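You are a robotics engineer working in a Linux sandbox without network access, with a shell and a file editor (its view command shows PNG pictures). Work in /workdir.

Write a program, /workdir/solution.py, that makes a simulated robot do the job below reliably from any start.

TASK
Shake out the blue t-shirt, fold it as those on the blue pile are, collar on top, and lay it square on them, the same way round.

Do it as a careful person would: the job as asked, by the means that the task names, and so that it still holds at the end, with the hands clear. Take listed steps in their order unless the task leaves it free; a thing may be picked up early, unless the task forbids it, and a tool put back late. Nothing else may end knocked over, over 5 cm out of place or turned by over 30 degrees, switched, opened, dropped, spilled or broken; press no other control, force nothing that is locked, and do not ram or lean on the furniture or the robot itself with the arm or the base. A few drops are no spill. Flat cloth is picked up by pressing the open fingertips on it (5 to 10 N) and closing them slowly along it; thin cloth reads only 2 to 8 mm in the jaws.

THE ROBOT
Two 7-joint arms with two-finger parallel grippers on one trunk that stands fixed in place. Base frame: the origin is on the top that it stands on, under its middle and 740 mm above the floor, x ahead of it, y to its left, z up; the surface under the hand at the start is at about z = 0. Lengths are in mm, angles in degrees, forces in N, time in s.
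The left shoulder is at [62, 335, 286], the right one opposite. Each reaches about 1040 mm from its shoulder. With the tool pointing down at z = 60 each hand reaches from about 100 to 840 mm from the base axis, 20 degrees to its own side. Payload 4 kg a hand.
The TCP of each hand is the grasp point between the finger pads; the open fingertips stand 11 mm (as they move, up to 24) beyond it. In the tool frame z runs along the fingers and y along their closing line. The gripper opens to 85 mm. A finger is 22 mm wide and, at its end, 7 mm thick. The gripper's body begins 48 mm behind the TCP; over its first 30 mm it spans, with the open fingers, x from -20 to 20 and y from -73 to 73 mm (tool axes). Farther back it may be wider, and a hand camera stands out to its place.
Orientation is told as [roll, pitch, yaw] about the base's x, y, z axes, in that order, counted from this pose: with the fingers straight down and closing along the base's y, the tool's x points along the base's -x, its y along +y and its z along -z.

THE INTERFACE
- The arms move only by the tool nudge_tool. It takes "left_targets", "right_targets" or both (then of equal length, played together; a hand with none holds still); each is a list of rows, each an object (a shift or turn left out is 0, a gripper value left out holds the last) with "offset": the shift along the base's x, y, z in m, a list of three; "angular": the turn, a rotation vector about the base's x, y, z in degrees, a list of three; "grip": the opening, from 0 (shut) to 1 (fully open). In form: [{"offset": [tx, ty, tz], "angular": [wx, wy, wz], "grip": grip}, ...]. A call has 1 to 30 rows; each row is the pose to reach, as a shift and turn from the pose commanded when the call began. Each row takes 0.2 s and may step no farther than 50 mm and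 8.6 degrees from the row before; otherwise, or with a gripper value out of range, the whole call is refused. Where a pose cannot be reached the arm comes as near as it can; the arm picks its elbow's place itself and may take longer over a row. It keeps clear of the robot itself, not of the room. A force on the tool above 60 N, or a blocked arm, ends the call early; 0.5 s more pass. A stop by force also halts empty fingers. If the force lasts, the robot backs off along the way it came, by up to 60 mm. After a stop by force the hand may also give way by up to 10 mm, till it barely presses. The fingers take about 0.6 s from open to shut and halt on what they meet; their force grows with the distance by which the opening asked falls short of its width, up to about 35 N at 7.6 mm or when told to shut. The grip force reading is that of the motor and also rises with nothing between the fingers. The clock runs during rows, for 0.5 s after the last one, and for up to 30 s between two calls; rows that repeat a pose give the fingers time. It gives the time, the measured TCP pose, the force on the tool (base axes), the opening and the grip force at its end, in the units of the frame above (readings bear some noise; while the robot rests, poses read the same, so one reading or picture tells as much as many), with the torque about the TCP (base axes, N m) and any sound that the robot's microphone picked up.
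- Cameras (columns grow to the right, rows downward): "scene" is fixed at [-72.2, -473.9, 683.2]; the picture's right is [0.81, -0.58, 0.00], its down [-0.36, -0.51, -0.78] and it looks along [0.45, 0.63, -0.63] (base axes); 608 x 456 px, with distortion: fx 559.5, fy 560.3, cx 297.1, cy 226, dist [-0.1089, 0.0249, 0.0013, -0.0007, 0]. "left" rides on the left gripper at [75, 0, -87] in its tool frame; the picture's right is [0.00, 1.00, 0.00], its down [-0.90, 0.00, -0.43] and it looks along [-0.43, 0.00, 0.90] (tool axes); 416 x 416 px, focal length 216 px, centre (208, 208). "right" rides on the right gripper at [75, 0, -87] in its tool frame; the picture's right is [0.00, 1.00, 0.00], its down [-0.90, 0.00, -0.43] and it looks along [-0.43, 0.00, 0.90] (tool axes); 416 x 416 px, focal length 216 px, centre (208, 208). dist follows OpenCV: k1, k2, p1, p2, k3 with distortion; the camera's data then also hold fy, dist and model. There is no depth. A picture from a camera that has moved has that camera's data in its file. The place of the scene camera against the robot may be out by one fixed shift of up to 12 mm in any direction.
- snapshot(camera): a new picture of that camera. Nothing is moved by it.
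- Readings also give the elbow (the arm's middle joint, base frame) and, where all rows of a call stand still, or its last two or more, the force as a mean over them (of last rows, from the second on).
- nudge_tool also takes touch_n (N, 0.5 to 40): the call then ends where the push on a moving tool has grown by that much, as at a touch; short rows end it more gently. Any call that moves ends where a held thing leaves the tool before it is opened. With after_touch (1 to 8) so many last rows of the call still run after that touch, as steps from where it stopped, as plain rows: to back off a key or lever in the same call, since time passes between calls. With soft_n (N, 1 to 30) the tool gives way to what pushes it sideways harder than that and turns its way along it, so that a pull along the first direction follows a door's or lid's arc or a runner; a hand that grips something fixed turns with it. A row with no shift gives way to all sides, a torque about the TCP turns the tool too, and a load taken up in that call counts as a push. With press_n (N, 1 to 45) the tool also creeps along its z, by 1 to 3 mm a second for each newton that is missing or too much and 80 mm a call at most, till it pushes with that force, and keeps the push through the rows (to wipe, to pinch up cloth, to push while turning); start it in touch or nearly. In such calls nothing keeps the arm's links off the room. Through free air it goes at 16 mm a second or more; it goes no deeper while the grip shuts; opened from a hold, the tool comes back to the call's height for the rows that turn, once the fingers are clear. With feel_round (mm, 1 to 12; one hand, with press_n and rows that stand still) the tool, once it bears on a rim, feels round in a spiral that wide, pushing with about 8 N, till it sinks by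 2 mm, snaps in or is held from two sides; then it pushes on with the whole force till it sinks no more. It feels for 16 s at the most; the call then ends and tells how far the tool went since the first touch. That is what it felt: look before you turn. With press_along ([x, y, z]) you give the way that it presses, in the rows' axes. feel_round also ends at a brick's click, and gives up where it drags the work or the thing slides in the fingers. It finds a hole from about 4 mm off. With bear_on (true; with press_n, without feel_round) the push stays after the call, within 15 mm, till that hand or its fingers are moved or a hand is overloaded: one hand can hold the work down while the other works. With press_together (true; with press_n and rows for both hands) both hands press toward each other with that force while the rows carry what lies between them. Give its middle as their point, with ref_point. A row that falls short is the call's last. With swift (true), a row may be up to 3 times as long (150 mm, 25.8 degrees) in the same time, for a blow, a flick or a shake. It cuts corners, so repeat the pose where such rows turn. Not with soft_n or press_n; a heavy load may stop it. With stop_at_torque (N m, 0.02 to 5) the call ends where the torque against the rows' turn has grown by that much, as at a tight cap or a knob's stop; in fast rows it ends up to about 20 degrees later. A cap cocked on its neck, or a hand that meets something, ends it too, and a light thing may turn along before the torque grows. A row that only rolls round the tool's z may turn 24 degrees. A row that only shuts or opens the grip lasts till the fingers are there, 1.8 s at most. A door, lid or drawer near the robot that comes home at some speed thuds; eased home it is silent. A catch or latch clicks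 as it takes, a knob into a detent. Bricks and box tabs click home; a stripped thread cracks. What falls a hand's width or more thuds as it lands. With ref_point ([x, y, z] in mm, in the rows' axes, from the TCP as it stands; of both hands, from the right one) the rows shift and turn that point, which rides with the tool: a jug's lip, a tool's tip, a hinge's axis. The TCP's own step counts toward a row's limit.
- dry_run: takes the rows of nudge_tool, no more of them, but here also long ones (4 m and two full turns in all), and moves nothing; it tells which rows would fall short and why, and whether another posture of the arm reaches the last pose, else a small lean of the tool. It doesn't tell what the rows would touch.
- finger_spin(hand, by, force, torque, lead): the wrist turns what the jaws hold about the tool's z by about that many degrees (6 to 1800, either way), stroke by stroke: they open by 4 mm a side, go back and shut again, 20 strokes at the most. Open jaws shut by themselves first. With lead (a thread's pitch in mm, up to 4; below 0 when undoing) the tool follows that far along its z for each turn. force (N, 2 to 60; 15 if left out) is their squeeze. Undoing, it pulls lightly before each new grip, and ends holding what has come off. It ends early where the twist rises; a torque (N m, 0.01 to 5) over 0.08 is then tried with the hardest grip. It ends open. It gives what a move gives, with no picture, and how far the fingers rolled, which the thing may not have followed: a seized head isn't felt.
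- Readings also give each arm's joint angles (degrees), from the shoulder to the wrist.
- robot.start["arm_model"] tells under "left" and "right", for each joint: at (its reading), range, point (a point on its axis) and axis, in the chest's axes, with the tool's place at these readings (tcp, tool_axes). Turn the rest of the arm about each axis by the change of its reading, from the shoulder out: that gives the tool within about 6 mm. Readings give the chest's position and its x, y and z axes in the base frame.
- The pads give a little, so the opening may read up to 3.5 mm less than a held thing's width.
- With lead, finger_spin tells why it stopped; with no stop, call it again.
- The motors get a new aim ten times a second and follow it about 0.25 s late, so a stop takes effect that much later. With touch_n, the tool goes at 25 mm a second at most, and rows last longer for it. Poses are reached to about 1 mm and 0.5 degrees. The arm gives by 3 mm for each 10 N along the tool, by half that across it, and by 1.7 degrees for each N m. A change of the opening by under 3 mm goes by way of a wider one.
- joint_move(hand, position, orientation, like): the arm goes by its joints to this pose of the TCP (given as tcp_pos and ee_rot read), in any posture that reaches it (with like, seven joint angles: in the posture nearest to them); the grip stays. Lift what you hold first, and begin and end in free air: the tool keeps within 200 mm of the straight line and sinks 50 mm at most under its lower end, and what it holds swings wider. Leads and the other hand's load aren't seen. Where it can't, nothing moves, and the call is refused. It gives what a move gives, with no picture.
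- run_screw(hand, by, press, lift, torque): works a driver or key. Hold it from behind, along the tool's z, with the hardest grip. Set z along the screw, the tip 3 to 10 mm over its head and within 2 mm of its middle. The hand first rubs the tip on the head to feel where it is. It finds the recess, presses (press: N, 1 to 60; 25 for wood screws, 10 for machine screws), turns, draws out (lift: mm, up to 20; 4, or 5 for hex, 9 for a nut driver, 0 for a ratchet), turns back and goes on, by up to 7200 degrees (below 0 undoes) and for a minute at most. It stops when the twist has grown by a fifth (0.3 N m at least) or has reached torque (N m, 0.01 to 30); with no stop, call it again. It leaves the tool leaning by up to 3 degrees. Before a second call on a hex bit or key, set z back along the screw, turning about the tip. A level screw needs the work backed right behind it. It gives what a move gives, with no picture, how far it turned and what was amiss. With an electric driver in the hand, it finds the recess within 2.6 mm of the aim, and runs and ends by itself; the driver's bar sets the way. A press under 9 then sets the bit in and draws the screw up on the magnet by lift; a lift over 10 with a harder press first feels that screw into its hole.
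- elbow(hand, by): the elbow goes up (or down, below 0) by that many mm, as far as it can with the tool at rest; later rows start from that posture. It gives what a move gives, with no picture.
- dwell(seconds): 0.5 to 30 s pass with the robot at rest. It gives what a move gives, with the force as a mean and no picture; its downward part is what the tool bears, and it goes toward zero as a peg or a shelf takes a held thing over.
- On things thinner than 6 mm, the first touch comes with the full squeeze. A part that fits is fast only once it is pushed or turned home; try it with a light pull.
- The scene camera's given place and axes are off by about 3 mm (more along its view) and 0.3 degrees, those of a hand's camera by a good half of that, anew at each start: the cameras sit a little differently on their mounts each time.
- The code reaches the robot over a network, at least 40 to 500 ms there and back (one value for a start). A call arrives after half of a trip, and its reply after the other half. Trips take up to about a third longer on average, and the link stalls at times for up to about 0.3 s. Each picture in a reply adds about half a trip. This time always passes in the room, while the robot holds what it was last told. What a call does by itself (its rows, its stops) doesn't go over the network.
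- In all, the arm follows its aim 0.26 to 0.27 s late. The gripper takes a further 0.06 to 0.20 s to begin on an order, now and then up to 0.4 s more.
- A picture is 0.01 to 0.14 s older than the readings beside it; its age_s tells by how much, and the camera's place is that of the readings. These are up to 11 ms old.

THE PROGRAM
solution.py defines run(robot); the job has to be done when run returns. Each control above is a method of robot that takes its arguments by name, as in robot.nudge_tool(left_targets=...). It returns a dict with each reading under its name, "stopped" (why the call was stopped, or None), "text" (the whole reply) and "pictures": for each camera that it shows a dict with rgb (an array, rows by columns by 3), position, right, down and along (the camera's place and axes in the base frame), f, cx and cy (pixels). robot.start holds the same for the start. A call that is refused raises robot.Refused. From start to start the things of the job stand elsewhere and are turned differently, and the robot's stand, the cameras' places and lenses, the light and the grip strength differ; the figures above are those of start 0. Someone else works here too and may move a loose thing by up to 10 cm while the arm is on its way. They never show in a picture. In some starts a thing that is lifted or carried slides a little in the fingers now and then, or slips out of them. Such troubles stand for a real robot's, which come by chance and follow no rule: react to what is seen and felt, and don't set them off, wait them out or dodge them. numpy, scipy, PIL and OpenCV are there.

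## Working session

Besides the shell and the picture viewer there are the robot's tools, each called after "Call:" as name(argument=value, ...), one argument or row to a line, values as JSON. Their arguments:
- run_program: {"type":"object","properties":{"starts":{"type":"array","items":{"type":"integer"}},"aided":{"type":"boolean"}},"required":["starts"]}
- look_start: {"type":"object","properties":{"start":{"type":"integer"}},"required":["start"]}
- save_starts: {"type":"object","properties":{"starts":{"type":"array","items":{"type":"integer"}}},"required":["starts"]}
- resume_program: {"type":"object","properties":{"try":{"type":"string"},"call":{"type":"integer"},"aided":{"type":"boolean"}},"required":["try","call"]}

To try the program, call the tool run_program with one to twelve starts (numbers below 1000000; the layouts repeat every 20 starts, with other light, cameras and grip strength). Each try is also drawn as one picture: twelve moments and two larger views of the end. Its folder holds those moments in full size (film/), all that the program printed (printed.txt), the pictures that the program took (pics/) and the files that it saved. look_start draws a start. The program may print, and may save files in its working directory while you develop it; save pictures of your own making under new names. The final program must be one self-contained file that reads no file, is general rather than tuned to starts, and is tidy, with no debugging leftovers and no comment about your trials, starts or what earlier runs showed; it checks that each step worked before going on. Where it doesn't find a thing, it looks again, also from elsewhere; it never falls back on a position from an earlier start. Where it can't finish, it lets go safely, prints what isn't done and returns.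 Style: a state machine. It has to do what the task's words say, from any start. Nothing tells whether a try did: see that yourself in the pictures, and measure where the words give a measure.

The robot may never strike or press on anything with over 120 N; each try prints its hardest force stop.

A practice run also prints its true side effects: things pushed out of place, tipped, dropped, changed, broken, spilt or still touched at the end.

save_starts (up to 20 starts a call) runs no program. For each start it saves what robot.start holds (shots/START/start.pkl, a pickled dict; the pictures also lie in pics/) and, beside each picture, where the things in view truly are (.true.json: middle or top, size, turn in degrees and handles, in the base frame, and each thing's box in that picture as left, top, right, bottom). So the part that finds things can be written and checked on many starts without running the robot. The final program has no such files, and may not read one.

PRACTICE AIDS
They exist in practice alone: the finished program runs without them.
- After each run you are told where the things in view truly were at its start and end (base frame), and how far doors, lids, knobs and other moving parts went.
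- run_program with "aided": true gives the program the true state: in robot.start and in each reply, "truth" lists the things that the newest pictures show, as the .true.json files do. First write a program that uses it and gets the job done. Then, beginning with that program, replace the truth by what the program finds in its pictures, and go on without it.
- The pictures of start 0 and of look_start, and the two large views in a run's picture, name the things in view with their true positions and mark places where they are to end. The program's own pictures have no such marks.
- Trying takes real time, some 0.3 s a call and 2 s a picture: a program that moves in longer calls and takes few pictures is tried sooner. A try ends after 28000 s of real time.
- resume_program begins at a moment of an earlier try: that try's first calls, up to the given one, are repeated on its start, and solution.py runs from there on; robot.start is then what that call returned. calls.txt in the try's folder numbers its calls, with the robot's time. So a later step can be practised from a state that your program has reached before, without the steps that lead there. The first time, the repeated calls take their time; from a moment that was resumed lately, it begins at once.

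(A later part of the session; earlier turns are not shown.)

```bash
cd /workdir && cat src/p3_task.py
```

```text
# ---------------------------------------------------------------- the job

PILE_TOP = 42.0
SHOULDER = 112.0        # from the shirt's middle to where a shoulder is held
DRAG = 30.0
STROKE = 1.0
HALF_FOLD = 208.0       # from the collar to the fold across
BITE = 30.0             # from the cloth's edge to the inner finger
JAWS = 34.0             # the opening with which a pinch begins
TAIL_BITE = 12.0
PRESS = 6.0
SHAKE = np.array([0.0, -85.0])
CARRY_END = 1


class Grip:
    """A pinch: the spot where the fingers meet and the line along which they close.

    With outward, the inner finger keeps its place and the outer one sweeps the edge to it.
    """

    def __init__(self, spot, closing, outward=False, height=4.0, jaws=None):
        self.spot, self.closing, self.height = spot, unit(closing), height
        self.jaws = jaws or JAWS
        self.start = spot + self.closing * (self.jaws / 2 if outward else 7)

    def yaws(self, hand, wall, play):
        """The yaws at which a hand has room for this pinch, the easiest first, with their costs."""
        found = []
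        for offset in play:
            for turns in range(-2, 3):
                yaw = wrap(heading(self.closing) - 90, 180) + offset + 180 * turns
                if -90 < SIDE[hand] * yaw < 300:
                    poses = np.array([[*self.start, self.height, *(lean * direction(yaw)), yaw]
                                      for lean in range(-49, 50, 7)])
                    room = arm_balls(hand, poses, wall)[1]
                    cost = tightness(room) + (poses[:, 3:5] ** 2).sum(1) / 25 ** 2
                    if room.max() > 2:
                        found.append((cost.min() + abs(offset) / 12 + abs(SIDE[hand] * yaw - 50) / 200, yaw))
        return sorted(found)[:3]


class Hold:
    """A planned pinch of one hand or both, and the way on from it."""

    def __init__(self, grips, route):
        self.grips, self.route = grips, route
        self.down, self.onward = route.steps[0], route.steps[1:]


class Job:
    def __init__(self, robot):
        self.robot = robot
        self.arms = Arms(robot)
        self.pile = None
        self.shape = None
        self.holder = None
        self.drags = 0
        self.done = None
        self.along = None
        self.rounds = 0

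    # -------- looking

    def view_poses(self, hands, shift=(0, 0)):
        return {hand: np.array([295.0 + shift[0], SIDE[hand] * 175 + shift[1], 455, 0, 0, 0]) for hand in hands}

    def look(self, hands=HANDS, shift=(0, 0)):
        """Find the wall, the pile and the shirt from above."""
        poses = self.view_poses(hands, shift)
        self.arms.travel(poses, 85)
        self.pictures = [self.robot.snapshot(camera=hand)['pictures'][hand] for hand in hands]
        self.table, top = Plan(self.pictures, 3), Plan(self.pictures, PILE_TOP - 3)
        if np.isinf(self.arms.wall):
            self.arms.wall = self.table.wall() or np.inf
        stacks = find_stacks(top)
        if self.pile is not None:
            stacks = [s for s in stacks if length(s.centre - self.pile.centre) < 125
                      and abs(wrap(s.angle - self.pile.angle)) < 35]
        if stacks and self.done != 'placed':
            self.pile = min(stacks, key=lambda s: lookup(top.blue, resample(s.outline(22), 80)).mean())
        if self.pile is None or np.isinf(self.arms.wall):
            return False
        self.shape = Shape(self.table.cloth() & (1 - paint(self.pile.outline(24))))
        for hand in hands:
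            self.arms.unwind(hand)
        return self.shape.area > 11000

    def pile_edge(self):
        return max(self.pile.outline()[:, 1].max(), -230.0)

    def off_pile(self, spot):
        return cv2.pointPolygonTest(self.pile.outline().astype(np.float32), tuple(spot), True) < -36

    def shows_print(self):
        bare = cv2.morphologyEx(self.shape.mask & (1 - self.table.blue), cv2.MORPH_OPEN, disc(6))
        return bare.sum() * CELL ** 2 > 500

    # -------- pinching and letting go

    def plan_hold(self, choices, onward=None, play=()):
        """The easiest of the choices, each {hand: Grip}; onward(grips, yaws) gives the way on.

        Where there is no room for any, the fingers may close askew by one of the angles in play.
        """
        wall = self.arms.wall
        start = {hand: self.arms.pose[hand] if hand == self.holder else parked(hand) for hand in HANDS}
        for offsets in ((0,), (0, *play)):
            begun = []
            for grips in choices:
                for picks in itertools.product(*(grip.yaws(hand, wall, offsets) for hand, grip in grips.items())):
                    yaws = {hand: yaw for hand, (_, yaw) in zip(grips, picks)}
                    route = Route(start, wall).add({h: (*g.start, g.height, yaws[h]) for h, g in grips.items()}, True)
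                    route.cost += sum(cost for cost, _ in picks)
                    begun.append((route, grips, yaws))
            holds = []
            for route, grips, yaws in sorted(begun, key=lambda b: b[0].cost):
                for spots in onward(grips, yaws) if onward else ():
                    if route.room >= 0:
                        route.add(spots)
                if route.room >= 0:
                    holds.append(Hold(grips, route))
                if len(holds) == 3:
                    break
            if holds:
                return min(holds, key=lambda hold: hold.route.cost)
        return None

    def pinch(self, hold):
        arms, grips = self.arms, hold.grips
        jaws = max(grip.jaws for grip in grips.values())
        above = {hand: pose + [0, 0, 110, 0, 0, 0] for hand, pose in hold.down.items()}
        idle = {hand: parked(hand) for hand in HANDS if hand not in grips and hand != self.holder}
        arms.travel({**above, **idle}, jaws, [{hand: pose + [0, 0, 7, 0, 0, 0] for hand, pose in hold.down.items()}])
        shut = np.r_[0, 0, np.linspace(0, 1, 7)[1:], 1]
        sweep = {hand: np.r_[grip.spot - grip.start + 0.6 * perp(grip.closing), 0, 0, 0, 0]
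                 for hand, grip in grips.items()}
        arms.play([{hand: arms.pose[hand] + part * sweep[hand] for hand in grips} for part in shut],
                  jaws * (1 - shut), press_n=PRESS, press_along=[0, 0, -1])
        self.check_hold(grips)

    def check_hold(self, hands):
        for hand in hands:
            if not self.arms.holds(hand):
                raise Mishap(f'the {hand} hand has no cloth')

    def let_go(self, hands, ahead):
        """Open, and stroke the pinched edge out ahead on the way up."""
        arms = self.arms
        half = JAWS / 2
        stroke = ((half / 3, 0), (half * 2 / 3, 0), (half, 0), (half, 0), (half, 0), (half + 12, 1), (half + 24, 3),
                  (half + 26, 18), (half + 10, 55), (half - 5, 92), (0, 130))
        for scale in (STROKE, 0.5 * STROKE, 0):
            rows = [arms.shifted(hands, np.r_[ahead * on * scale, up]) for on, up in stroke]
            if arms.room_along(rows[7::3]) > 0:
                break
        arms.play(rows, np.minimum(4 + (JAWS - 4) * np.arange(1, 12) / 3, JAWS))
        if self.holder in hands:
            self.holder = None

    def shake(self, hands, across):
        swing = np.r_[across * SHAKE[0], SHAKE[1]]
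        self.arms.play([self.arms.shifted(hands, swing * part) for part in (1, 0, 1, 0, 0)], swift=True)
        self.check_hold(hands)

    def follow(self, way, **options):
        route = Route(self.arms.pose, self.arms.wall).extend(way)
        if route.room < -12:
            raise Mishap('the arms have no room for the move')
        return self.arms.move(route.steps, **options)

    # -------- states

    def prepare(self):
        for hand in HANDS:
            self.arms.unwind(hand)
        return self.survey

    def survey(self):
        self.rounds += 1
        if self.rounds > 14:
            return None
        if not any(self.look(shift=shift) for shift in ((0, 0), (-70, 120), (-40, -130))):
            return None
        done, self.done = self.done, None
        if done == 'sides':
            return self.fold_in_half
        if done == 'half':
            return self.place
        self.lie = Lie(self.shape) if self.shape.area > 60000 else None
        if self.lie and self.lie.error < 18:
            self.hold = self.plan_second_fold()
            if self.hold:
                return self.fold_second_side
            self.hold = self.plan_side_hold()
            if self.hold:
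                return self.lay_out
        if done == 'spread':
            self.hold = self.plan_next_corner()
            if self.hold:
                self.pinch(self.hold)
                return self.spread
        return self.pick_up

    def pick_up(self):
        """Pinch a corner of the crumpled shirt with one hand."""
        spots = [(place + 16 * inward, perp(inward), angle / 30) for place, inward, angle in self.shape.corners()]
        for place in resample(self.shape.edge, 10):
            inward = unit(self.shape.centre - place)
            spots.append((place + 30 * inward, perp(inward), 7))
        holds = [(self.plan_hold([{hand: Grip(spot, closing, height=8, jaws=42)}], play=(-45, 45, 90)), cost)
                 for spot, closing, cost in spots if self.off_pile(spot) for hand in HANDS]
        holds = [(hold.route.cost + cost + ('right' in hold.grips), hold) for hold, cost in holds if hold]
        if not holds:
            return None
        hold = min(holds, key=lambda h: h[0])[1]
        self.pinch(hold)
        self.holder, = hold.grips
        self.drags = 0
        return self.hang_and_drag

    def hang_and_drag(self):
        """Shake the shirt from one hand and draw it out on the table, so that its lowest point trails."""
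        arms, hand = self.arms, self.holder
        x, edge = arms.wall - 200, self.pile_edge()
        first, last = (edge + 70, edge + 560) if hand == 'left' else (edge + 530, edge + 60)
        start, yaw = arms.pose[hand], SIDE[hand] * 45
        clear = np.r_[np.clip(start[0], 190, x + 60), start[1], 170, start[5]]
        top = np.r_[x, first, 535, yaw]
        if length(arms.pose[other(hand)] - parked(other(hand))) > 20:
            arms.travel({other(hand): parked(other(hand))})
        self.follow({hand: spot} for spot in np.linspace(clear, top, 4))
        self.shake([hand], np.array([1.0, 0]))
        self.follow({hand: spot} for spot in np.linspace(np.r_[x, first, 480, yaw], np.r_[x, last, 16, yaw], 5))
        self.check_hold([hand])
        self.drags += 1
        return self.take_tail

    def take_tail(self):
        """Pinch the trailing tip with the free hand."""
        hand, held = other(self.holder), self.arms.pose[self.holder][:2]
        if not self.look([hand], (0, np.clip(held[1] + SIDE[hand] * 420, -200, 300) - SIDE[hand] * 175)):
            raise Mishap('the shirt is not in view')
        reach = np.linalg.norm(self.shape.edge - held, axis=1)
        far = self.shape.edge[np.argmax(reach)]
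        tips = [c for c in self.shape.corners() if length(c[0] - held) > reach.max() - 45]
        tips = sorted(tips, key=lambda c: 0.5 * c[2] - length(c[0] - held)) + [(far, unit(held - far), 180)]
        for place, inward, _ in tips:
            grip = Grip(place + TAIL_BITE * inward, perp(inward), height=5)
            hold = self.off_pile(grip.spot) and self.plan_hold([{hand: grip}], play=(-30, 30, 90))
            if hold:
                break
        else:
            raise Mishap('the trailing tip is out of reach')
        self.pinch(hold)
        if self.drags >= 4 or (self.drags >= 2 and reach.max() > 390):
            self.holder = None
            return self.spread
        self.let_go([self.holder], np.zeros(2))
        self.holder = hand
        return self.hang_and_drag

    @staticmethod
    def pair(middle, angle, width, heights, yaws):
        """Spots of both hands on a line through middle that heads from the right hand to the left."""
        return {hand: (*(middle + direction(angle) * SIDE[hand] * width / 2), heights[hand], yaws[hand])
                for hand in HANDS}

    def lift_way(self, spots, yaws, middle, angle, width, heights, end_yaws):
        """The way from two pinched spots up to where the shirt hangs."""
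        line = spots['left'] - spots['right']
        first = np.r_[(spots['left'] + spots['right']) / 2, 90 + wrap(heading(line) - 90), length(line) - 10,
                      130, 130, yaws['left'], yaws['right']]
        last = np.r_[middle, angle, width, heights['left'], heights['right'], end_yaws['left'], end_yaws['right']]
        way = []
        for part in np.linspace(0, 1, 5):
            k = first + (last - first) * np.r_[[part] * 4, [min(1, 1.4 * part)] * 2, part, part]
            way.append(self.pair(k[:2], k[2], k[3], dict(zip(HANDS, k[4:6])), dict(zip(HANDS, k[6:]))))
        return way

    def spread(self):
        """Stretch the shirt between both hands, shake it and lay it down."""
        arms = self.arms
        spots = {hand: arms.pose[hand][:2] for hand in HANDS}
        line = spots['left'] - spots['right']
        turn = -wrap(heading(line) - 90)
        yaws = {hand: SIDE[hand] * np.clip(SIDE[hand] * (arms.pose[hand][5] + turn), 10, 200) for hand in HANDS}
        middle = np.array([arms.wall - 250, self.pile_edge() + 290])
        heights = dict.fromkeys(HANDS, 430.0)
        self.follow(self.lift_way(spots, {hand: arms.pose[hand][5] for hand in HANDS},
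                                  middle, 90, max(length(line) - 10, 210), heights, yaws))
        self.follow([self.pair(middle, 90, 530, heights, yaws)], stride=15, touch_n=2.5, may_stop=True)
        self.check_hold(HANDS)
        width = length(arms.pose['left'][:3] - arms.pose['right'][:3]) - 14
        self.follow([self.pair(middle, 90, width, heights, yaws)])
        self.shake(HANDS, np.array([1.0, 0]))
        hanging = 380 if width < 380 else 300
        tail = np.array([arms.wall - 65 - hanging, middle[1]])
        self.follow(self.lay_way(tail, np.array([1.0, 0]), 90, hanging, width, yaws, np.clip(tail[0] - 130, -20, 50)))
        self.check_hold(HANDS)
        self.ends = [arms.pose[hand][:2] for hand in HANDS]
        self.let_go(HANDS, np.array([0.3, 0]))
        self.done = 'spread'
        return self.survey

    def plan_next_corner(self):
        """Plan to hold the corner that hung lowest and the more pointed end of the fold."""
        shape = self.shape
        line = unit(self.ends[0] - self.ends[1])
        depth = [(abs((c[0] - self.ends[0]) @ perp(line)) - c[2] / 2, c) for c in shape.corners(115)]
        if not depth or max(d for d, _ in depth) < 110:
            return None
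        place, inward, _ = max(depth, key=lambda d: d[0])[1]
        low = Grip(place + TAIL_BITE * inward, perp(inward))
        tips = [(shape.outermost(sign * line), -sign * line) for sign in (1, -1)]
        for tip, inward in sorted(tips, key=lambda t: (np.linalg.norm(shape.edge - t[0], axis=1) < 110).sum()):
            end = Grip(tip + TAIL_BITE * inward, perp(inward))
            first, second = sorted((low, end), key=lambda grip: -grip.spot[1])
            hold = self.off_pile(end.spot) and self.plan_hold([{'left': first, 'right': second}], play=(-30, 30))
            if hold:
                return hold
        return None

    def bed(self):
        """Where the middle of the hem is to lie for folding; the collar then points to the robot."""
        return np.array([min(self.arms.wall - 40, 545.0), max(self.pile_edge() + 260, 30.0)])

    def lay_way(self, tail, ahead, angle, hanging, width, yaws, drag):
        """The way that lays hanging cloth down taut, with its free end at tail."""
        curve = ((1.04, 0, 0), (0.97, 0.1, 0.1), (0.9, 0.25, 0.2), (0.79, 0.41, 0.3), (0.53, 0.72, 0.4),
                 (0.26, 0.91, 0.5), (0.09, 0.985, 0.65), (0.03, 1, 1))
        return [self.pair(tail + ahead * (run * hanging + (part - 1) * drag), angle, width,
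                          dict.fromkeys(HANDS, rise * hanging), yaws) for rise, run, part in curve]

    def plan_end_hold(self, grips, width, hanging, tail, ahead, drag):
        """Plan to lift the shirt by one end and to lay it down again, drawing it ahead."""
        spots = {hand: grip.spot for hand, grip in grips.items()}
        angle = 90 + wrap(heading(perp(ahead)) - 90 + 1e-3, 180)
        turn = angle - 90 - wrap(heading(spots['left'] - spots['right']) - 90)

        def ways(yaws, width):
            end_yaws = {hand: yaws[hand] + turn for hand in HANDS}
            heights = dict.fromkeys(HANDS, hanging + 50)
            middle = np.array([self.arms.wall - 210, tail[1]]) if abs(ahead[0]) > 0.7 else tail
            lift = self.lift_way(spots, yaws, middle, angle, min(width, length(spots['left'] - spots['right'])) - 10,
                                 heights, end_yaws)
            return (lift, [self.pair(middle, angle, width, heights, end_yaws)],
                    self.lay_way(tail, ahead, angle, hanging, width, end_yaws, drag))
        hold = self.plan_hold([grips], lambda _, yaws: sum(ways(yaws, width), []), (-25, 25))
        if hold:
            hold.ways, hold.width, hold.ahead = ways, width, ahead
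        return hold

    def plan_shoulder_hold(self, match, left_sign, toward_wall=False):
        tops = {hand: match.top(left_sign * SIDE[hand] * SHOULDER) for hand in HANDS}
        grips = {hand: Grip(match.place([left_sign * SIDE[hand] * SHOULDER, tops[hand] + BITE]), -match.down, True)
                 for hand in HANDS}
        hanging = HEM[1] - np.interp(SHOULDER, *HALF_OUTLINE[:5].T) - BITE + 4
        if toward_wall:
            return self.plan_end_hold(grips, 2 * SHOULDER, hanging, self.bed() - [HEM[1], 0], np.array([1.0, 0]), DRAG)
        drag = min(DRAG, self.arms.wall - 25 - self.bed()[0])
        return self.plan_end_hold(grips, 2 * SHOULDER, hanging, self.bed(), np.array([-1.0, 0]), drag)

    def hem_corner(self, body, sign):
        return body.own(self.shape.outermost(unit(sign * body.across + body.down), body.place(HEM * [sign, 1]), 90))

    def plan_hem_hold(self, body, left_sign):
        grips = {}
        for hand in HANDS:
            sign = left_sign * SIDE[hand]
            grips[hand] = Grip(body.place(self.hem_corner(body, sign) - [sign * 12, BITE - 3]), body.down, True)
        tail = self.bed() - [HEM[1], 0]
        return self.plan_end_hold(grips, 2 * HEM[0] - 28, HEM[1] - BITE + 4, tail, np.array([1.0, 0]), DRAG)

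    def lay_out(self):
        """Lift the shirt by one end, stretch and shake it, and draw it out flat."""
        arms, hold = self.arms, self.hold
        self.pinch(hold)
        yaws = {hand: pose[5] for hand, pose in hold.down.items()}
        lift, stretch, _ = hold.ways(yaws, hold.width + 30)
        self.follow(lift)
        self.follow(stretch, stride=15, touch_n=2, may_stop=True)
        _, hang, lay = hold.ways(yaws, length(arms.pose['left'][:3] - arms.pose['right'][:3]) - 12)
        self.follow(hang)
        self.shake(HANDS, hold.ahead)
        self.follow(lay, stride=35)
        self.check_hold(HANDS)
        self.let_go(HANDS, hold.ahead)
        return self.survey

    @staticmethod
    def fold_way(grips, yaws, point, outward, height):
        """The way that turns the pinched spots over the line through point, square to outward."""
        way = []
        for slope in (25, 55, 90, 125, 155, 180):
            run, rise = direction(slope)
            spots = {}
            for hand, grip in grips.items():
                radius = (grip.spot - point) @ outward
                spots[hand] = (*(grip.spot - outward * radius * (1 - run)),
                               0.85 * radius * rise + 6 + (height - 6) * slope / 180, yaws[hand])
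            way.append(spots)
        return way

    def plan_side_fold(self, body, sign):
        outward = sign * body.across
        tip = self.shape.outermost(unit(outward - 0.15 * body.down), body.place([sign * 200, 110]), 110)
        sleeve = Grip(tip - BITE * outward + 4 * body.down, outward, True)
        hem = Grip(body.place(self.hem_corner(body, sign) - [sign * (BITE - 5), 10]), outward, True)
        point = body.place([sign * SIDE_FOLD, 0])
        return self.plan_hold([{hand: sleeve, other(hand): hem} for hand in HANDS],
                              lambda grips, yaws: self.fold_way(grips, yaws, point, outward, 14), (-25, 25))

    def fold_side(self):
        self.fold(self.hold)
        return self.survey

    def fold(self, hold):
        self.pinch(hold)
        self.arms.move(hold.onward, stride=25)
        self.check_hold(HANDS)
        self.let_go(HANDS, -hold.grips['left'].closing)

    def end_grips(self, outward, bite, height, jaws=None):
        """Pinches by the two corners at one end of the folded shirt."""
        edge, across = self.shape.edge, perp(outward)
        across *= np.sign(across[1])
        near = edge[edge @ outward > (edge @ outward).max() - 70] @ across
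        middle, half = (near.max() + near.min()) / 2, np.ptp(near) / 2
        grips = {}
        for hand in HANDS:
            side = middle + SIDE[hand] * (half - 20)
            end = (edge[np.abs(edge @ across - side) < 8] @ outward).max()
            grips[hand] = Grip(side * across + (end - bite) * outward, outward, True, height, jaws)
        return grips

    def square_up(self):
        """Correct the direction from collar to hem by the folded shirt's outline."""
        angle = cv2.minAreaRect(self.shape.hull)[2]
        self.along = direction(heading(self.along) + wrap(angle - heading(self.along), 90))

    def fold_in_half(self):
        self.square_up()
        point = self.along * ((self.shape.edge @ self.along).min() + HALF_FOLD)
        hold = self.plan_hold([self.end_grips(self.along, BITE, 8)],
                              lambda grips, yaws: self.fold_way(grips, yaws, point, self.along, 24), (-45, 45, 90))
        if not hold:
            return self.pick_up
        self.fold(hold)
        self.done = 'half'
        return self.survey

    def place(self):
        self.square_up()
        pile, bite = self.pile, 32.0
        grips = self.end_grips(CARRY_END * self.along, bite, 16, 46)
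        spots = {hand: grip.spot for hand, grip in grips.items()}
        width = length(spots['left'] - spots['right'])
        ahead = -CARRY_END * direction(pile.angle)
        hanging = FOLDED[0] - bite
        tail = pile.centre - ahead * FOLDED[0] / 2

        def ways(_, yaws):
            turn = wrap(pile.angle + 90 - heading(spots['left'] - spots['right']))
            end_yaws = {hand: yaws[hand] + turn for hand in HANDS}

            def at(on, up):
                return self.pair(tail + ahead * on, pile.angle + 90, width,
                                 dict.fromkeys(HANDS, PILE_TOP + up), end_yaws)
            lift = [{hand: (*(spots[hand] - grips[hand].closing * back), z, yaws[hand]) for hand in HANDS}
                    for back, z in ((20, 90), (70, 190), (90, PILE_TOP + hanging + 40))]
            return lift + [at(-15, hanging + 40), at(-15, hanging + 5), at(40, hanging - 15), at(110, 105),
                           at(hanging - 15, 55), at(hanging, 18)]
        hold = self.plan_hold([grips], ways, (-25, 25))
        if not hold:
            return None
        self.pinch(hold)
        self.arms.move(hold.onward[:4], stride=30)
        self.check_hold(HANDS)
        self.arms.move(hold.onward[4:], stride=22)
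        self.let_go(HANDS, ahead)
        self.done = 'placed'
        return self.check

    def check(self):
        self.look(shift=(0, -120))
        return None

    def recover(self):
        """Get the hands free and up again, keeping a hold that one hand still has in the air."""
        arms = self.arms
        self.done = None
        self.rounds += 0.5
        holding = [hand for hand in HANDS if arms.holds(hand)]
        aloft = [hand for hand in holding if arms.pose[hand][2] > 120]
        self.holder = aloft[0] if aloft and self.rounds < 14 else None
        for hand in HANDS:
            if hand != self.holder:
                try:
                    arms.move([arms.shifted([hand], [0, 0, 0])], 45)
                    arms.move([arms.shifted([hand], [0, 0, max(0, 140 - arms.pose[hand][2])])])
                except Mishap:
                    pass
        if self.holder:
            self.drags = 1
            return self.hang_and_drag
        return self.survey

    def run(self):
        state = self.prepare
        while state:
            try:
                state = state()
            except (Mishap, self.robot.Refused) as trouble:
                print(f'{state.__name__}: {trouble}')
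                state = self.recover


def run(robot):
    Job(robot).run()
```

```bash
cd /workdir && cat dev/v2.py dev/show.py dev/hook.py dev/sum.sh dev/big.py dev/grid.py dev/fake.py
```

```text
STATES='prepare survey pick_up hang_and_drag take_tail spread lay_out fold_side fold_in_half place check recover'.split()
LIMIT=335; MISHAPS=2
def variant():
    global JAWS,BITE,SHOULDER,SHAKE,DRAG,SEQ
    JAWS,BITE=30,26
    SHOULDER,SEQ={24:(90,'hem'),26:(130,''),28:(112,'hem'),25:(130,'sh'),33:(112,''),20:(130,'hem'),0:(112,'hem')}[K]
    SHAKE=np.array([0,-85.] if K in (24,25,20) else [90,-30.])
    DRAG=50
    SEQ=(SEQ+' side side half place').split()
    note('VARIANT',K,SHOULDER,SEQ,time.ctime())
def survey(self):
    if not any(self.look(shift=shift) for shift in ((0, 0), (-70, 120), (-40, -130))): return None
    done,self.done=self.done,None
    last=CUR.get('last'); CUR['last']=None
    if done=='half': return self.place
    if last=='side':
        body=match_body(self.shape,self.folded,range(-12,13,6))
        if len(self.folded)==2:
            self.along=body.down; return self.fold_in_half
        self.hold=self.plan_side_fold(body,-1); self.folded.append(-1); CUR['last']='side'
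        return self.hold and self.fold_side
    if self.shape.area>88000:
        body=match_body(self.shape,(),range(-12,13,6) if last=='lay' else range(0,360,6))
        if body.error<(11 if last=='lay' else 6) and body.down[0]>.9:
            step=SEQ.pop(0) if SEQ else 'side'
            if step=='side':
                self.folded=[1]; self.hold=self.plan_side_fold(body,1); CUR['last']='side'
                return self.hold and self.fold_side
            self.hold=self.plan_hem_hold(body,1) if step=='hem' else self.plan_shoulder_hold(body,1)
            CUR['last']='lay'
            if self.hold: return self.lay_out
    if self.shape.area>55000:
        lie=Lie(self.shape); m=match_collar(self.shape)
        ok=m.error<2.3
        if not ok and lie.error<14 and min(lie.bareness(np.array([u,50.])) for u in (-110,0,110))>5:
            m=match_collar(self.shape,lie.place(np.zeros(2))); ok=m.error<4.6
        if ok:
            self.hold=self.plan_shoulder_hold(m,1 if m.down[0]>0 else -1); CUR['last']='lay'
            if self.hold: return self.lay_out
    if done=='spread':
        self.hold=self.plan_next_corner()
        if self.hold:
            self.pinch(self.hold); return self.spread
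    return self.pick_up
Job.survey=survey
def px(p):
    return int(round(GRID_X.shape[1]-1-(p[1]-ORIGIN[1])/CELL)), int(round(GRID_X.shape[0]-1-(p[0]-ORIGIN[0])/CELL))
def canvas(plan):
    im=plan.rgb[::-1,::-1,::-1].astype(np.float32)
    g=200/max(60,np.percentile(im.max(2)[plan.seen[::-1,::-1]],80))
    return np.clip(255*(im*g/255)**.8,0,255).astype(np.uint8).copy()
def poly(im,P,c,closed=True): cv2.polylines(im,[np.array([px(p) for p in P])],closed,c,1,cv2.LINE_AA)
def draw_lie(im,lie):
    pts=resample(OUTLINE,300); W=[lie.place(p) for p in pts]
    for i,p in enumerate(pts):
        if i%2==0: cv2.circle(im,px(W[i]),0,(0,255,255) if lie.beyond_fold(p)>0 else (0,0,255),-1)

# ======== development hook
import time, os, pickle, functools, traceback
def note(*a):
    with open('log.txt','a') as fh: print(*a,file=fh)
K=int(os.getcwd().split('start')[-1].split('_')[0]) if 'start' in os.getcwd() else 0
CUR={'state':'','n':0,'k':0,'w':time.time(),'cpu':time.process_time(),'job':None}
class Spy:
    def __init__(s,r): s.r=r; s.start=r.start; s.Refused=r.Refused
    def __getattr__(s,name):
        def call(**kw):
            cpu=time.process_time()-CUR['cpu']; w=time.time()
            try: l=getattr(s.r,name)(**kw)
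            except s.Refused as e:
                note('REFUSED',name,e); raise
            CUR['n']+=1; CUR['cpu']=time.process_time()
            if name=='snapshot': return l
            if l.get('t',0)>LIMIT: raise SystemExit
            if name=='dry_run': note('   dry',l['text'][:600]); return l
            f=lambda v:' '.join(f'{a:.0f}' for a in v)
            n=len(kw.get('left_targets',kw.get('right_targets',[])))
            o=f"{CUR['n']} [{CUR['state']}] {name[:5]}{n}{''.join(k[0].upper() for k in ('press_n','touch_n','swift') if k in kw)} t={l['t']} w={time.time()-w:.0f} c={cpu:.1f}"
            for h in HANDS:
                o+=f" | {h[0].upper()} {f(l[h+'_tcp_pos'])} r {f(l[h+'_ee_rot'])} F {f(l[h+'_force'])} o={l[h+'_opening']} q {f(l[h+'_joint angles'])}"
            extra=[x for x in l['text'].split('\n') if x and not x.startswith(('t:','left_','right_','chest','stopped')) and 'joints allow' not in x]
            note(o+(' STOP '+l['stopped'][:130] if l['stopped'] else '')+''.join('\n   !! '+x[:300] for x in extra))
            return l
        return call
def wrapm(cls,name,before=None,after=None):
    f=getattr(cls,name)
    @functools.wraps(f)
    def g(s,*a,**k):
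        if before: before(s,*a,**k)
        try: r=f(s,*a,**k)
        except Mishap as e: note('MISHAP in',name,e); raise
        if after: after(s,r,*a,**k)
        return r
    setattr(cls,name,g)
def flush_pic():
    if 'im' in CUR: cv2.imwrite(f"o{CUR['k']}.png",CUR['im'])
def label(t):
    if 'im' in CUR:
        CUR['row']+=1; cv2.putText(CUR['im'],t,(112,22+14*CUR['row']+40),0,.42,(0,0,255),1); flush_pic()
def after_look(s,r,*a,**k):
    CUR['k']+=1; CUR['row']=0
    pickle.dump(dict(pictures=s.pictures,pose=s.arms.pose,done=s.done,holder=s.holder,wall=s.arms.wall,n=CUR['n'],along=s.along,pile=s.pile and (s.pile.centre,s.pile.angle)),open(f"look{CUR['k']}.pkl",'wb'))
    CUR['im']=im=canvas(s.table if s.done!='placed' else Plan(s.pictures,55))
    if s.pile: poly(im,s.pile.outline(),(0,255,0))
    note('LOOK',CUR['k'],'call',CUR['n'],'wall',s.arms.wall,'pile',s.pile and (s.pile.centre.round(),round(s.pile.angle,1)),'area',s.shape and s.shape.area)
    flush_pic()
def after_lie(s,r,*a):
    note('LIE',round(s.error,1),s.figures.round())
    if 'im' in CUR: draw_lie(CUR['im'],s); label(f'err {s.error:.1f} {s.figures[:2].round()}')
def before_pinch(s,hold):
    note('PINCH room',round(hold.route.room),'cost',round(hold.route.cost,1),{h:p.round().tolist() for h,p in hold.down.items()})
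    if 'im' in CUR:
        for h,g in hold.grips.items():
            d=direction(hold.down[h][5]+90)
            poly(CUR['im'],[g.start-d*g.jaws/2,g.start+d*g.jaws/2],(0,255,255) if h=='left' else (255,0,255),False)
        flush_pic()
def entering(name):
    def f(s,*a,**k):
        CUR['state']=name; note('==',name)
        if name!='survey': label(name)
    return f
def shots(*cams):
    def f(s,*a,**k):
        if CUR['state'] in SHOT_STATES:
            for c in cams: s.robot.snapshot(camera=c)
    return f
SHOT_STATES=('lay_out','fold_side','fold_in_half','place')
def after_match(s,r,*a):
    note('MATCH',len(s.rim),round(s.error,1),s.origin.round(),round(heading(s.down),1))
    if 'im' in CUR:
        for p in s.place(s.rim): cv2.circle(CUR['im'],px(p),1,(0,255,255),-1)
        label(f'match {s.error:.1f}')
wrapm(Match,'__init__',after=after_match)
wrapm(Job,'look',after=after_look); wrapm(Lie,'__init__',after=after_lie); wrapm(Job,'pinch',before_pinch)
wrapm(Job,'check_hold',after=shots('scene'))
wrapm(Job,'let_go',before=shots('left','right')); wrapm(Job,'shake',before=shots('left','right'))
def count(s):
    CUR['m']=CUR.get('m',0)+1
    if CUR['m']>MISHAPS: raise SystemExit
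wrapm(Job,'recover',count)
for _n in STATES: wrapm(Job,_n,entering(_n))
def run(robot):
    variant()
    job=Job(Spy(robot)); CUR['job']=job
    try:
        if 'resume' in globals(): resume(job)
        job.run()
    except SystemExit: note('LIMIT')
    except Exception:
        note(traceback.format_exc()); raise
#!/bin/bash
for d in runs/$1_start*; do echo "--- $d  $(grep -E '^[0-9]+ ' $d/log.txt | tail -1 | grep -oE 't=[0-9.]+')"; grep -E "^(VARIANT|LOOK|LIE|MATCH|== [^s]|== sp|MISHAP|LIMIT|Traceback|REFUSED|NOTE)" $d/log.txt | sed -E 's/wall.*area/a/; s/LOOK ([0-9]+) call/\nL\1 c/; s/(MISHAP.{70}).*/\1/; s/== /→/' | tr '\n' '|' | sed 's/||/\n/g'; echo; done
import sys,pickle,cv2,numpy as np,os
# big.py out cols run_start:k ...   high-resolution top views of looks
def top(pics,z=3,res=0.8,x0=20,x1=640,y0=-330,y1=450):
    X,Y=np.meshgrid(np.arange(x1,x0,-res),np.arange(y1,y0,-res),indexing='ij')
    out=np.zeros(X.shape+(3,),np.uint8); near=np.full(X.shape,1e9)
    for p in pics:
        d=np.stack([X,Y,0*X+z],-1)-np.array(p['position'])
        a=d@np.array(p['along']); c=(d@np.array(p['right']))/a*p['f']+p['cx']-.5; r=(d@np.array(p['down']))/a*p['f']+p['cy']-.5
        im=cv2.remap(p['rgb'],c.astype('f4'),r.astype('f4'),cv2.INTER_CUBIC)
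        dist=np.hypot(d[...,0],d[...,1])+1e3*((c<0)|(c>415)|(r<0)|(r>300))
        out[dist<near]=im[dist<near]; near=np.minimum(near,dist)
    im=out[...,::-1].astype('f4'); g=215/max(60,np.percentile(im.max(2),80))
    im=np.clip(255*(im*g/255)**.7,0,255).astype('u1').copy()
    for x in range(100,x1,100):
        for y in range(-400,y1,100): cv2.drawMarker(im,(int((y1-y)/res),int((x1-x)/res)),(0,0,255) if y else (0,255,0),cv2.MARKER_CROSS,5)
    return im
if __name__=='__main__':
    out,cols=sys.argv[1],int(sys.argv[2]); ims=[]
    for a in sys.argv[3:]:
        d,k=a.split(':'); L=pickle.load(open(f'runs/{d}/look{k}.pkl','rb'))
        im=top(L["pictures"],z=58 if L["done"]=="placed" else 3,res=max(0.8,780*cols/1960),**(dict(y0=-560,y1=220) if L["done"]=="placed" else {})); cv2.putText(im,a,(4,16),0,.55,(0,0,255),1); ims.append(im)
    rows=[np.hstack(ims[i:i+cols]) for i in range(0,len(ims),cols)]; w=rows[0].shape[1]
    cv2.imwrite(out,np.vstack([np.pad(r,((0,0),(0,w-r.shape[1]),(0,0))) for r in rows]),[cv2.IMWRITE_JPEG_QUALITY,90])
import sys,cv2,numpy as np,glob,os,re
# usage: grid.py out run scale starts...
out,run,sc=sys.argv[1],sys.argv[2],float(sys.argv[3])
rows=[]
for s in sys.argv[4:]:
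    d=sorted(glob.glob(f'runs/{run}_start{s}')+glob.glob(f'runs/{run}_start{s}_*'))[0]
    fs=sorted(glob.glob(f'{d}/o*.png'),key=lambda f:int(re.findall(r'\d+',os.path.basename(f))[0]))
    ims=[]
    for f in fs:
        i=cv2.imread(f)[60:375,110:500]; i=cv2.resize(i,None,fx=sc,fy=sc,interpolation=cv2.INTER_AREA if sc<1 else cv2.INTER_CUBIC)
        cv2.putText(i,f'{s} {os.path.basename(f)[:-4]}',(3,i.shape[0]-5),0,.5,(0,0,255),1); ims.append(i)
    n=int(1980/ims[0].shape[1])
    for k in range(0,len(ims),n): rows.append(np.hstack(ims[k:k+n]))
w=max(r.shape[1] for r in rows)
cv2.imwrite(out,np.vstack([np.pad(r,((0,0),(0,w-r.shape[1]),(0,0))) for r in rows]),[cv2.IMWRITE_JPEG_QUALITY,90])
import sys,os,shutil,numpy as np,cv2
sys.path.insert(0,'/workdir/dev')
import kin
from scipy.spatial.transform import Rotation as R
px_,py_=float(sys.argv[1]),float(sys.argv[2]); mirror=int(sys.argv[3]); 
d=f'/workdir/fake/f{int(px_)}_{int(-py_)}_{mirror}_start0'; shutil.rmtree(d,ignore_errors=True); os.makedirs(d); os.chdir(d)
exec(open('/workdir/solution.py').read())
class Ref(Exception): pass
class Fake:
    Refused=Ref
    def __init__(s):
        s.p={'left':np.array([368.,79,328]),'right':np.array([min(495,px_+120),-301,278.])}; s.q={h:R.identity() for h in HANDS}; s.o={h:85. for h in HANDS}; s.t=0
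        s.j={h:np.array(kin.M[h]['at'],float) for h in HANDS}
        s.polys=[np.array([[-100,-60],[20,-100],[100,50],[-80,100]])+[px_-200,80]]; s.face=False; s.lays=0; s.top=None
        s.start=s.reply()
    def reply(s,stopped=None):
        r={'t':round(s.t,1),'stopped':stopped,'text':''}
        for h in HANDS:
            r[h+'_tcp_pos']=s.p[h].tolist(); r[h+'_ee_rot']=s.q[h].as_euler('xyz',degrees=True).tolist(); r[h+'_force']=[0,0,0]; r[h+'_opening']=round(max(s.o[h],4),1); r[h+'_joint angles']=[0,0,-20,90,0,90,100]
        return r
    def nudge_tool(s,swift=False,touch_n=None,**k):
        stop=None
        T={h:k[h+'_targets'] for h in HANDS if h+'_targets' in k}; n=len(next(iter(T.values()))); assert 1<=n<=30
        p0={h:s.p[h].copy() for h in T}; q0=dict(s.q); m=3 if swift else 1
        for i in range(n):
            for h in T:
                r=T[h][i]; p=p0[h]+1000*np.array(r['offset']); q=R.from_rotvec(r['angular'],degrees=True)*q0[h]
                assert np.linalg.norm(p-s.p[h])<=50*m and np.degrees((q*s.q[h].inv()).magnitude())<=8.6*m,(i,p,s.p[h])
                s.p[h]=p; s.q[h]=q
                if 'grip' in r: assert 0<=r['grip']<=1; s.o[h]=r['grip']*85
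            s.t+=.2
            if touch_n and CUR['state']=='lay_out' and np.linalg.norm(s.p['left']-s.p['right'])>CUR['job'].hold.width+8: stop='changed by as much as was asked'; break
            if touch_n and CUR['state']=='spread' and np.linalg.norm(s.p['left']-s.p['right'])>455: stop='changed by as much as was asked'; break
        s.t+=.5
        return s.reply(stop)
    def snapshot(s,camera):
        if camera=='scene': return {}
        h=camera; A=s.q[h].as_matrix()@TOOL_AT_HOME; job=CUR['job']; st=CUR['state']; last=getattr(s,'st',None)
        c=dict(position=s.p[h]+A@[75,0,-87],right=A@[0,1,0],down=A@[-.903,0,-.43],along=A@[-.43,0,.903],f=216.,cx=208.,cy=208.)
        im=np.full((416,416,3),(200,195,180),np.uint8)
        def fill(P,z,col):
            D=np.c_[P,np.full(len(P),z)]-c['position']; w=np.maximum(D@c['along'],20)
            cv2.fillPoly(im,[np.round(8*np.c_[207.5+216*D@c['right']/w,207.5+216*D@c['down']/w]).astype(np.int32)],col,cv2.LINE_AA,3)
        def prt(mid,ang,z):
            fill(rectangle(mid,ang,(90,142)),z,(220,210,180))
            for k in (1,-1): fill(mid+k*28*direction(ang+90)+15*direction(np.arange(0,360,20)).T,z,(210,100,30))
        W=px_+220; fill(np.array([[W,-900],[W,900],[2000,900],[2000,-900]]),0,(130,115,80))
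        B=(50,95,135); fill(rectangle(np.array([px_,py_]),1,FOLDED),39,B); prt(np.array([px_-50,py_]),1,39)
        for P in s.polys: fill(P,3,B)
        if s.face: prt(s.face[0],0,3)
        c['rgb']=im; return {'pictures':{h:c}}
F=Fake()
def clipped(sign,n,d):
    P=resample(OUTLINE,400); k=P@n-d; Q=P[sign*k>=0]; return Q
def diag():
    a,b=np.array([px_+120,300.]),np.array([px_+120,-180.]); a,b=(a,b)[::mirror]; H=HEM-[10,10]; S=np.array([-190.,85]); t=unit(S-H); n=perp(t); e=unit(b-a)
    F.polys=[a+np.outer((Q-H)@t,e)+np.outer(np.abs((Q-H)@n),[-1,0]) for Q in (clipped(k,n,H@n) for k in (1,-1))]
if len(sys.argv)>4: diag()
def ev(name):
    def f(job,r,*a):
        c=job.bed()-[400,0]
        if name=='hang_and_drag':
            p=job.arms.pose[job.holder][:2]; k=SIDE[job.holder]
            F.polys=[p+np.array([[0,0],[60,-200*k],[40,-400*k],[0,-450*k],[-50,-380*k],[-50,-200*k]])]
        if name=='spread': diag()
        if name=='lay_out': F.polys=[c+OUTLINE[:,::-1]]
        if name=='fold_side':
            Q=resample(OUTLINE,400)
            for k in job.folded: Q[:,0]=k*np.minimum(k*Q[:,0],91)
            F.polys=[c+Q[:,::-1]]
        if name=='fold_in_half': F.polys=[rectangle(c+[105,0],0,(210,178))]
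    return f
for n in ('hang_and_drag','spread','lay_out','fold_side','fold_in_half'): wrapm(Job,n,after=ev(n))
_ext=Route.extend
def ext(s,way):
    r=_ext(s,way)
    if r.room<8: note('   tight',round(r.room),[{h:p.round().tolist() for h,p in st.items()} for st in r.steps])
    return r
Route.extend=ext
run(F)
```

```bash
cd /workdir && dev/sum.sh 009 | cut -c1-260; ls runs/009_start28 runs/009_start28/film; cat runs/009_start28/printed.txt | tail -20
```

```text
--- runs/009_start20  t=158.4
VARIANT 20 130 ['hem', 'side', 'side', 'half', 'place'] Tue Dec 22 02:27:55 2026|→prepare
L1 c 5 a 22456.0|→pick_up|→hang_and_drag|→take_tail
L2 c 12 a 63016.0|→hang_and_drag|→take_tail
L3 c 21 a 45296.0|→hang_and_drag|→take_tail
L4 c 30 a 46280.0|MISHAP in check_hold the right hand has no cloth|MISHAP in pinch the right hand has no cloth|MISHAP in take_tail the right hand has no cloth|→recover
L5 c 39 a 44984.0|→pick_up|→hang_and_drag|→take_tail
L6 c 46 a 45552.0|MISHAP in check_hold the right hand has no cloth|MISHAP in pinch the right hand has no cloth|MISHAP in take_tail the right hand has no cloth|→recover
L7 c 57 a 34084.0|→pick_up|MISHAP in check_hold the left hand has no cloth|MISHAP in pinch the left hand has no cloth|MISHAP in pick_up the left hand has no cloth|→recover|LIMIT|
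--- runs/009_start24  t=270.4
VARIANT 24 90 ['hem', 'side', 'side', 'half', 'place'] Tue Dec 22 02:27:37 2026|→prepare
L1 c 5 a 21480.0|→pick_up|→hang_and_drag|→take_tail
L2 c 12 a 51884.0|→hang_and_drag|→take_tail
L3 c 21 a 56300.0|→spread
L4 c 32 a 96520.0|MATCH 81 12.4 [342. 189.] -34.0|LIE 8.3 [  43.   66. -170.  576.   92.]|MATCH 35 1.6 [351. 200.] -37.2|→lay_out
L5 c 52 a 115224.0|MATCH 81 6.2 [128.  21.] -0.3|→lay_out
L6 c 70 a 123496.0|MATCH 81 2.5 [141.  79.] -5.0|→fold_side
L7 c 81 a 87600.0|MATCH 76 6.9 [143.  59.] -3.8|→fold_side
L8 c 92 a 61096.0|MATCH 71 7.7 [145.  77.] -8.4|→fold_in_half
L9 c 105 a 33536.0|→place|→check
L10 c 117 a 1092.0|
--- runs/009_start25  t=246.6
VARIANT 25 130 ['sh', 'side', 'side', 'half', 'place'] Tue Dec 22 02:27:35 2026|→prepare
L1 c 3 a 19724.0|→pick_up|→hang_and_drag|→take_tail
L2 c 10 a 43968.0|→hang_and_drag|→take_tail
L3 c 19 a 43644.0|→spread
L4 c 32 a 92316.0|MATCH 81 13.1 [443. 278.] -89.8|LIE 6.7 [  42.   61. -174.  583.   85.]|MATCH 35 1.1 [370. 211.] -43.1|→lay_out
L5 c 50 a 122100.0|MATCH 81 4.0 [148.  18.] 7.9|→lay_out
L6 c 68 a 119392.0|MATCH 81 4.2 [138.  49.] 1.6|→fold_side
L7 c 79 a 91964.0|MATCH 76 5.5 [133.  37.] 3.8|→fold_side
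L8 c 90 a 61952.0|MATCH 71 6.7 [138.  47.] 2.5|→fold_in_half
L9 c 105 a 35092.0|→place|→check
L10 c 119 a 3948.0|
--- runs/009_start26  t=325.0
VARIANT 26 130 ['side', 'side', 'half', 'place'] Tue Dec 22 02:27:57 2026|→prepare
L1 c 3 a 21548.0|→pick_up|→hang_and_drag|→take_tail
L2 c 10 a 53320.0|→hang_and_drag|→take_tail
L3 c 19 a 59984.0|→spread
L4 c 30 a 82076.0|LIE 13.8 [168. -17. 178. 591. 102.]|MATCH 35 5.5 [394. 157.] -14.6|→spread
L5 c 41 a 81540.0|LIE 5.4 [  42.   35. -179.  581.  119.]|MATCH 35 2.5 [422. 280.] -48.5|→spread
L6 c 52 a 119976.0|MATCH 81 6.2 [369. 318.] -72.9|LIE 6.4 [ 13. 142. 182. 581. 135.]|MATCH 35 1.2 [370. 317.] -74.9|→lay_out
L7 c 71 a 119668.0|MATCH 81 3.7 [154.  81.] 2.6|→fold_side
L8 c 83 a 88600.0|MATCH 76 5.9 [157.  81.] 0.8|→fold_side
L9 c 94 a 61812.0|MATCH 71 7.3 [154.  97.] 1.4|→fold_in_half
L10 c 107 a 32776.0|→place|→check
L11 c 119 a 72.0|
--- runs/009_start28  t=272.3
VARIANT 28 112 ['hem', 'side', 'side', 'half', 'place'] Tue Dec 22 02:27:34 2026|→prepare
L1 c 3 a 21300.0|→pick_up|→hang_and_drag|→take_tail
L2 c 10 a 51108.0|→hang_and_drag|→take_tail
L3 c 19 a 46484.0|→spread
L4 c 32 a 90184.0|MATCH 81 14.2 [532. 328.] -104.5|LIE 6.4 [  48.   52. -177.  576.  104.]|MATCH 35 1.9 [365. 221.] -37.2|→lay_out
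L5 c 50 a 123188.0|MATCH 81 3.5 [143.  32.] -5.0|→lay_out
L6 c 68 a 125076.0|MATCH 81 2.0 [138.  52.] -1.8|→fold_side
L7 c 79 a 91632.0|MATCH 76 4.2 [138.  42.] -0.3|→fold_side
L8 c 90 a 61188.0|MATCH 71 7.5 [139.  57.] 0.5|→fold_in_half
L9 c 103 a 31808.0|→place|→check
L10 c 117 a 16.0|
--- runs/009_start33  t=334.1
VARIANT 33 112 ['side', 'side', 'half', 'place'] Tue Dec 22 02:27:36 2026|→prepare
L1 c 3 a 20224.0|→pick_up|→hang_and_drag|→take_tail
L2 c 10 a 60412.0|MISHAP in check_hold the right hand has no cloth|MISHAP in pinch the right hand has no cloth|MISHAP in take_tail the right hand has no cloth|→recover
L3 c 19 a 59816.0|LIE 18.0 [129.  -7. -22. 237. 199.]|MATCH 35 4.5 [406.  66.] 153.3|→pick_up|→hang_and_drag|→take_tail
L4 c 26 a 47876.0|→hang_and_drag|→take_tail
L5 c 37 a 61536.0|→spread
L6 c 48 a 78116.0|LIE 10.3 [178.  -4. 179. 485. 113.]|MATCH 35 4.3 [302. 149.] -32.9|→spread
L7 c 59 a 95812.0|MATCH 81 12.3 [140. 130.] -1.2|LIE 16.7 [  9. -87. -97. 355. 251.]|MATCH 35 3.3 [140. 117.] 6.5|→spread
L8 c 70 a 100636.0|MATCH 81 11.2 [565. 113.] 176.1|LIE 12.8 [  90. -108.  179.  485.  125.]|MATCH 35 5.0 [390. 291.] -88.3|→spread|MISHAP in spread stopped in row 3 (right hand): the held thing left the tool|→recover|→hang_and_drag|→take_tail
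L9 c 82 a 38032.0|→spread
L10 c 93 a 75544.0|LIE 6.2 [127.  20. 180. 500. 124.]|MATCH 35 1.8 [316.   9.] 35.7|→lay_out
L11 c 111 a 111408.0|MATCH 81 6.1 [105.  90.] -3.8|→fold_side
L12 c 123 a 85320.0|MATCH 76 8.0 [108.  89.] -5.1|→fold_side|LIMIT|
runs/009_start28:
calls.txt
film
film.png
log.txt
look1.pkl
look10.pkl
look2.pkl
look3.pkl
look4.pkl
look5.pkl
look6.pkl
look7.pkl
look8.pkl
look9.pkl
o1.png
o10.png
o2.png
o3.png
o4.png
o5.png
o6.png
o7.png
o8.png
o9.png
pics
printed.txt
solution.py

runs/009_start28/film:
00_0s.png
01_31s.png
02_57s.png
03_85s.png
04_106s.png
05_124s.png
06_140s.png
07_157s.png
08_176s.png
09_208s.png
10_234s.png
11_272s.png
```

```bash
cd /workdir && python dev/big.py /tmp/a.jpg 3 009_start28:5 009_start28:6 009_start28:7 009_start28:8 009_start28:9 009_start28:10 && grep -A60 "== fold_side" runs/009_start28/log.txt | cut -c1-230 | sed -E 's/ q [-0-9 ]+//g' | head -90
```

```text
== fold_side
PINCH room 20 cost 2.0 {'right': [232.0, 222.0, 4.0, 7.0, -0.0, -2.0], 'left': [531.0, 182.0, 4.0, -7.0, 0.0, -2.0]}
69 [fold_side] nudge15 t=170.0 w=6 c=0.8 | L 529 184 32 r 0 -7 -2 F 0 0 -0 o=30.6| R 236 222 35 r -0 7 -2 F -0 0 -0 o=30.6
70 [fold_side] nudge9P t=172.5 w=30 c=0.0 | L 529 169 28 r 0 -7 -2 F 1 2 6 o=2.8| R 235 209 29 r 0 7 -2 F 0 2 6 o=5.6
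72 [fold_side] nudge11 t=175.9 w=50 c=0.0 | L 527 89 35 r 0 0 -2 F -0 -0 2 o=2.8| R 230 67 34 r -1 10 -2 F 1 0 1 o=5.1
76 [fold_side] nudge11 t=180.0 w=28 c=0.0 | L 528 90 164 r -0 0 -2 F 0 -0 0 o=29.7| R 229 68 163 r -1 10 -2 F 0 -0 -1 o=29.5
== survey
77 [survey] nudge10 t=182.8 w=3 c=0.0 | L 294 177 478 r 0 -0 -0 F 0 0 0 o=85.0| R 296 -178 479 r 0 -0 0 F 0 0 0 o=85.3
LOOK 7 call 79 wall 626.0 pile (array([ 405., -313.]), 1.6) area 91632.0
MATCH 76 4.2 [138.  42.] -0.3
== fold_side
PINCH room 28 cost 0.5 {'left': [225.0, -131.0, 4.0, 0.0, -0.0, -0.0], 'right': [525.0, -101.0, 4.0, 0.0, -0.0, -0.0]}
80 [fold_side] nudge14 t=188.1 w=6 c=0.8 | L 226 -132 36 r 0 0 -0 F 0 -0 -1 o=29.9| R 524 -102 34 r -0 0 -0 F -0 -0 1 o=30.5
81 [fold_side] nudge9P t=190.6 w=25 c=0.0 | L 227 -120 28 r -0 0 -0 F -1 -1 6 o=6.1| R 527 -87 27 r 0 0 -0 F -1 -2 8 o=7.0
83 [fold_side] nudge11 t=193.9 w=31 c=0.0 | L 225 22 36 r 0 0 -0 F 1 0 2 o=3.7| R 525 -12 35 r -0 0 -0 F 0 0 2 o=3.4
87 [fold_side] nudge11 t=197.9 w=27 c=0.0 | L 227 23 163 r 0 0 0 F -0 1 -0 o=30.1| R 526 -11 164 r 0 0 -0 F -1 -0 1 o=29.7
== survey
88 [survey] nudge10 t=200.7 w=4 c=0.0 | L 294 172 478 r -0 0 -0 F 0 0 -1 o=85.1| R 292 -176 477 r 0 -0 0 F 0 -0 -1 o=85.1
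LOOK 8 call 90 wall 626.0 pile (array([ 405., -313.]), 1.3) area 61188.0
MATCH 71 7.5 [139.  57.] 0.5
== fold_in_half
PINCH room 12 cost 16.6 {'left': [531.0, 104.0, 8.0, 0.0, 21.0, 269.0], 'right': [527.0, 1.0, 8.0, -0.0, -21.0, -91.0]}
91 [fold_in_half] nudge23 t=207.4 w=4 c=0.7 | L 434 139 280 r 12 4 159 F 0 0 -0 o=29.6| R 431 -77 279 r 7 10 -53 F 0 0 -0 o=30.5
92 [fold_in_half] nudge19 t=212.0 w=7 c=0.0 | L 532 111 36 r -0 -21 -91 F 1 0 0 o=29.6| R 527 -6 37 r 0 21 -91 F 1 -0 0 o=30.5
93 [fold_in_half] nudge9P t=214.5 w=24 c=0.0 | L 518 112 31 r 0 -21 -92 F 2 0 5 o=2.7| R 514 -6 28 r 1 21 -91 F 2 0 5 o=2.4
95 [fold_in_half] nudge23 t=220.2 w=61 c=0.0 | L 190 120 40 r -31 -20 -86 F -1 0 0 o=2.7| R 176 3 43 r 9 10 -90 F -0 -1 1 o=2.4
99 [fold_in_half] nudge11 t=224.3 w=31 c=0.0 | L 191 118 169 r -31 -19 -86 F 0 1 -1 o=30.4| R 174 4 173 r 9 10 -90 F -0 -1 1 o=30.9
== survey
100 [survey] nudge23 t=229.6 w=5 c=0.0 | L 252 153 353 r 14 3 111 F -0 -0 0 o=84.6| R 246 -102 354 r 6 -1 -38 F -0 0 0 o=85.2
101 [survey] nudge16 t=233.5 w=3 c=0.0 | L 295 176 477 r -0 0 0 F 0 0 1 o=84.6| R 296 -175 477 r 0 -0 -0 F -1 -1 -1 o=85.2
LOOK 9 call 103 wall 626.0 pile (array([ 405., -313.]), 1.6) area 31808.0
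== place
PINCH room 23 cost 26.8 {'left': [331.0, 110.0, 16.0, 1.0, 28.0, 89.0], 'right': [333.0, -12.0, 16.0, -1.0, -28.0, -91.0]}
104 [place] nudge17 t=239.6 w=11 c=0.8 | L 331 120 42 r 0 28 89 F 0 -0 0 o=45.8| R 333 -21 42 r 0 28 -91 F 0 0 0 o=46.5
105 [place] nudge9P t=242.2 w=37 c=0.0 | L 309 121 36 r 0 28 89 F 1 1 5 o=4.5| R 311 -20 35 r 1 28 -91 F 2 0 6 o=5.8
107 [place] nudge26 t=252.3 w=109 c=0.0 | L 523 -236 278 r -0 30 90 F -0 0 -0 o=4.5| R 517 -379 277 r 20 20 -87 F -0 0 -0 o=5.8
109 [place] nudge16 t=257.4 w=53 c=0.0 | L 332 -243 81 r 11 30 92 F -0 1 1 o=4.0| R 330 -384 84 r 11 20 -88 F 1 1 1 o=5.8
112 [place] nudge11 t=261.0 w=35 c=0.0 | L 333 -245 210 r 11 30 92 F 0 0 -2 o=30.1| R 330 -381 213 r 10 20 -89 F 0 0 -1 o=30.5
== check
113 [check] nudge14 t=266.6 w=4 c=0.0 | L 295 58 479 r -0 0 -0 F -0 0 1 o=84.9| R 296 -298 478 r 0 0 0 F -0 -1 0 o=85.1
116 [check] nudge3 t=268.9 w=1 c=0.3 | L 295 57 478 r -0 0 -0 F 0 1 0 o=84.9| R 240 -251 422 r -0 0 0 F -0 1 0 o=85.1
117 [check] joint0 t=272.3 w=3 c=0.0 | L 295 57 478 r -0 0 -0 F -1 0 0 o=84.9| R 240 -250 424 r 0 -0 0 F 0 -0 0 o=85.1
LOOK 10 call 117 wall 626.0 pile (array([ 405., -313.]), 1.6) area 16.0
```

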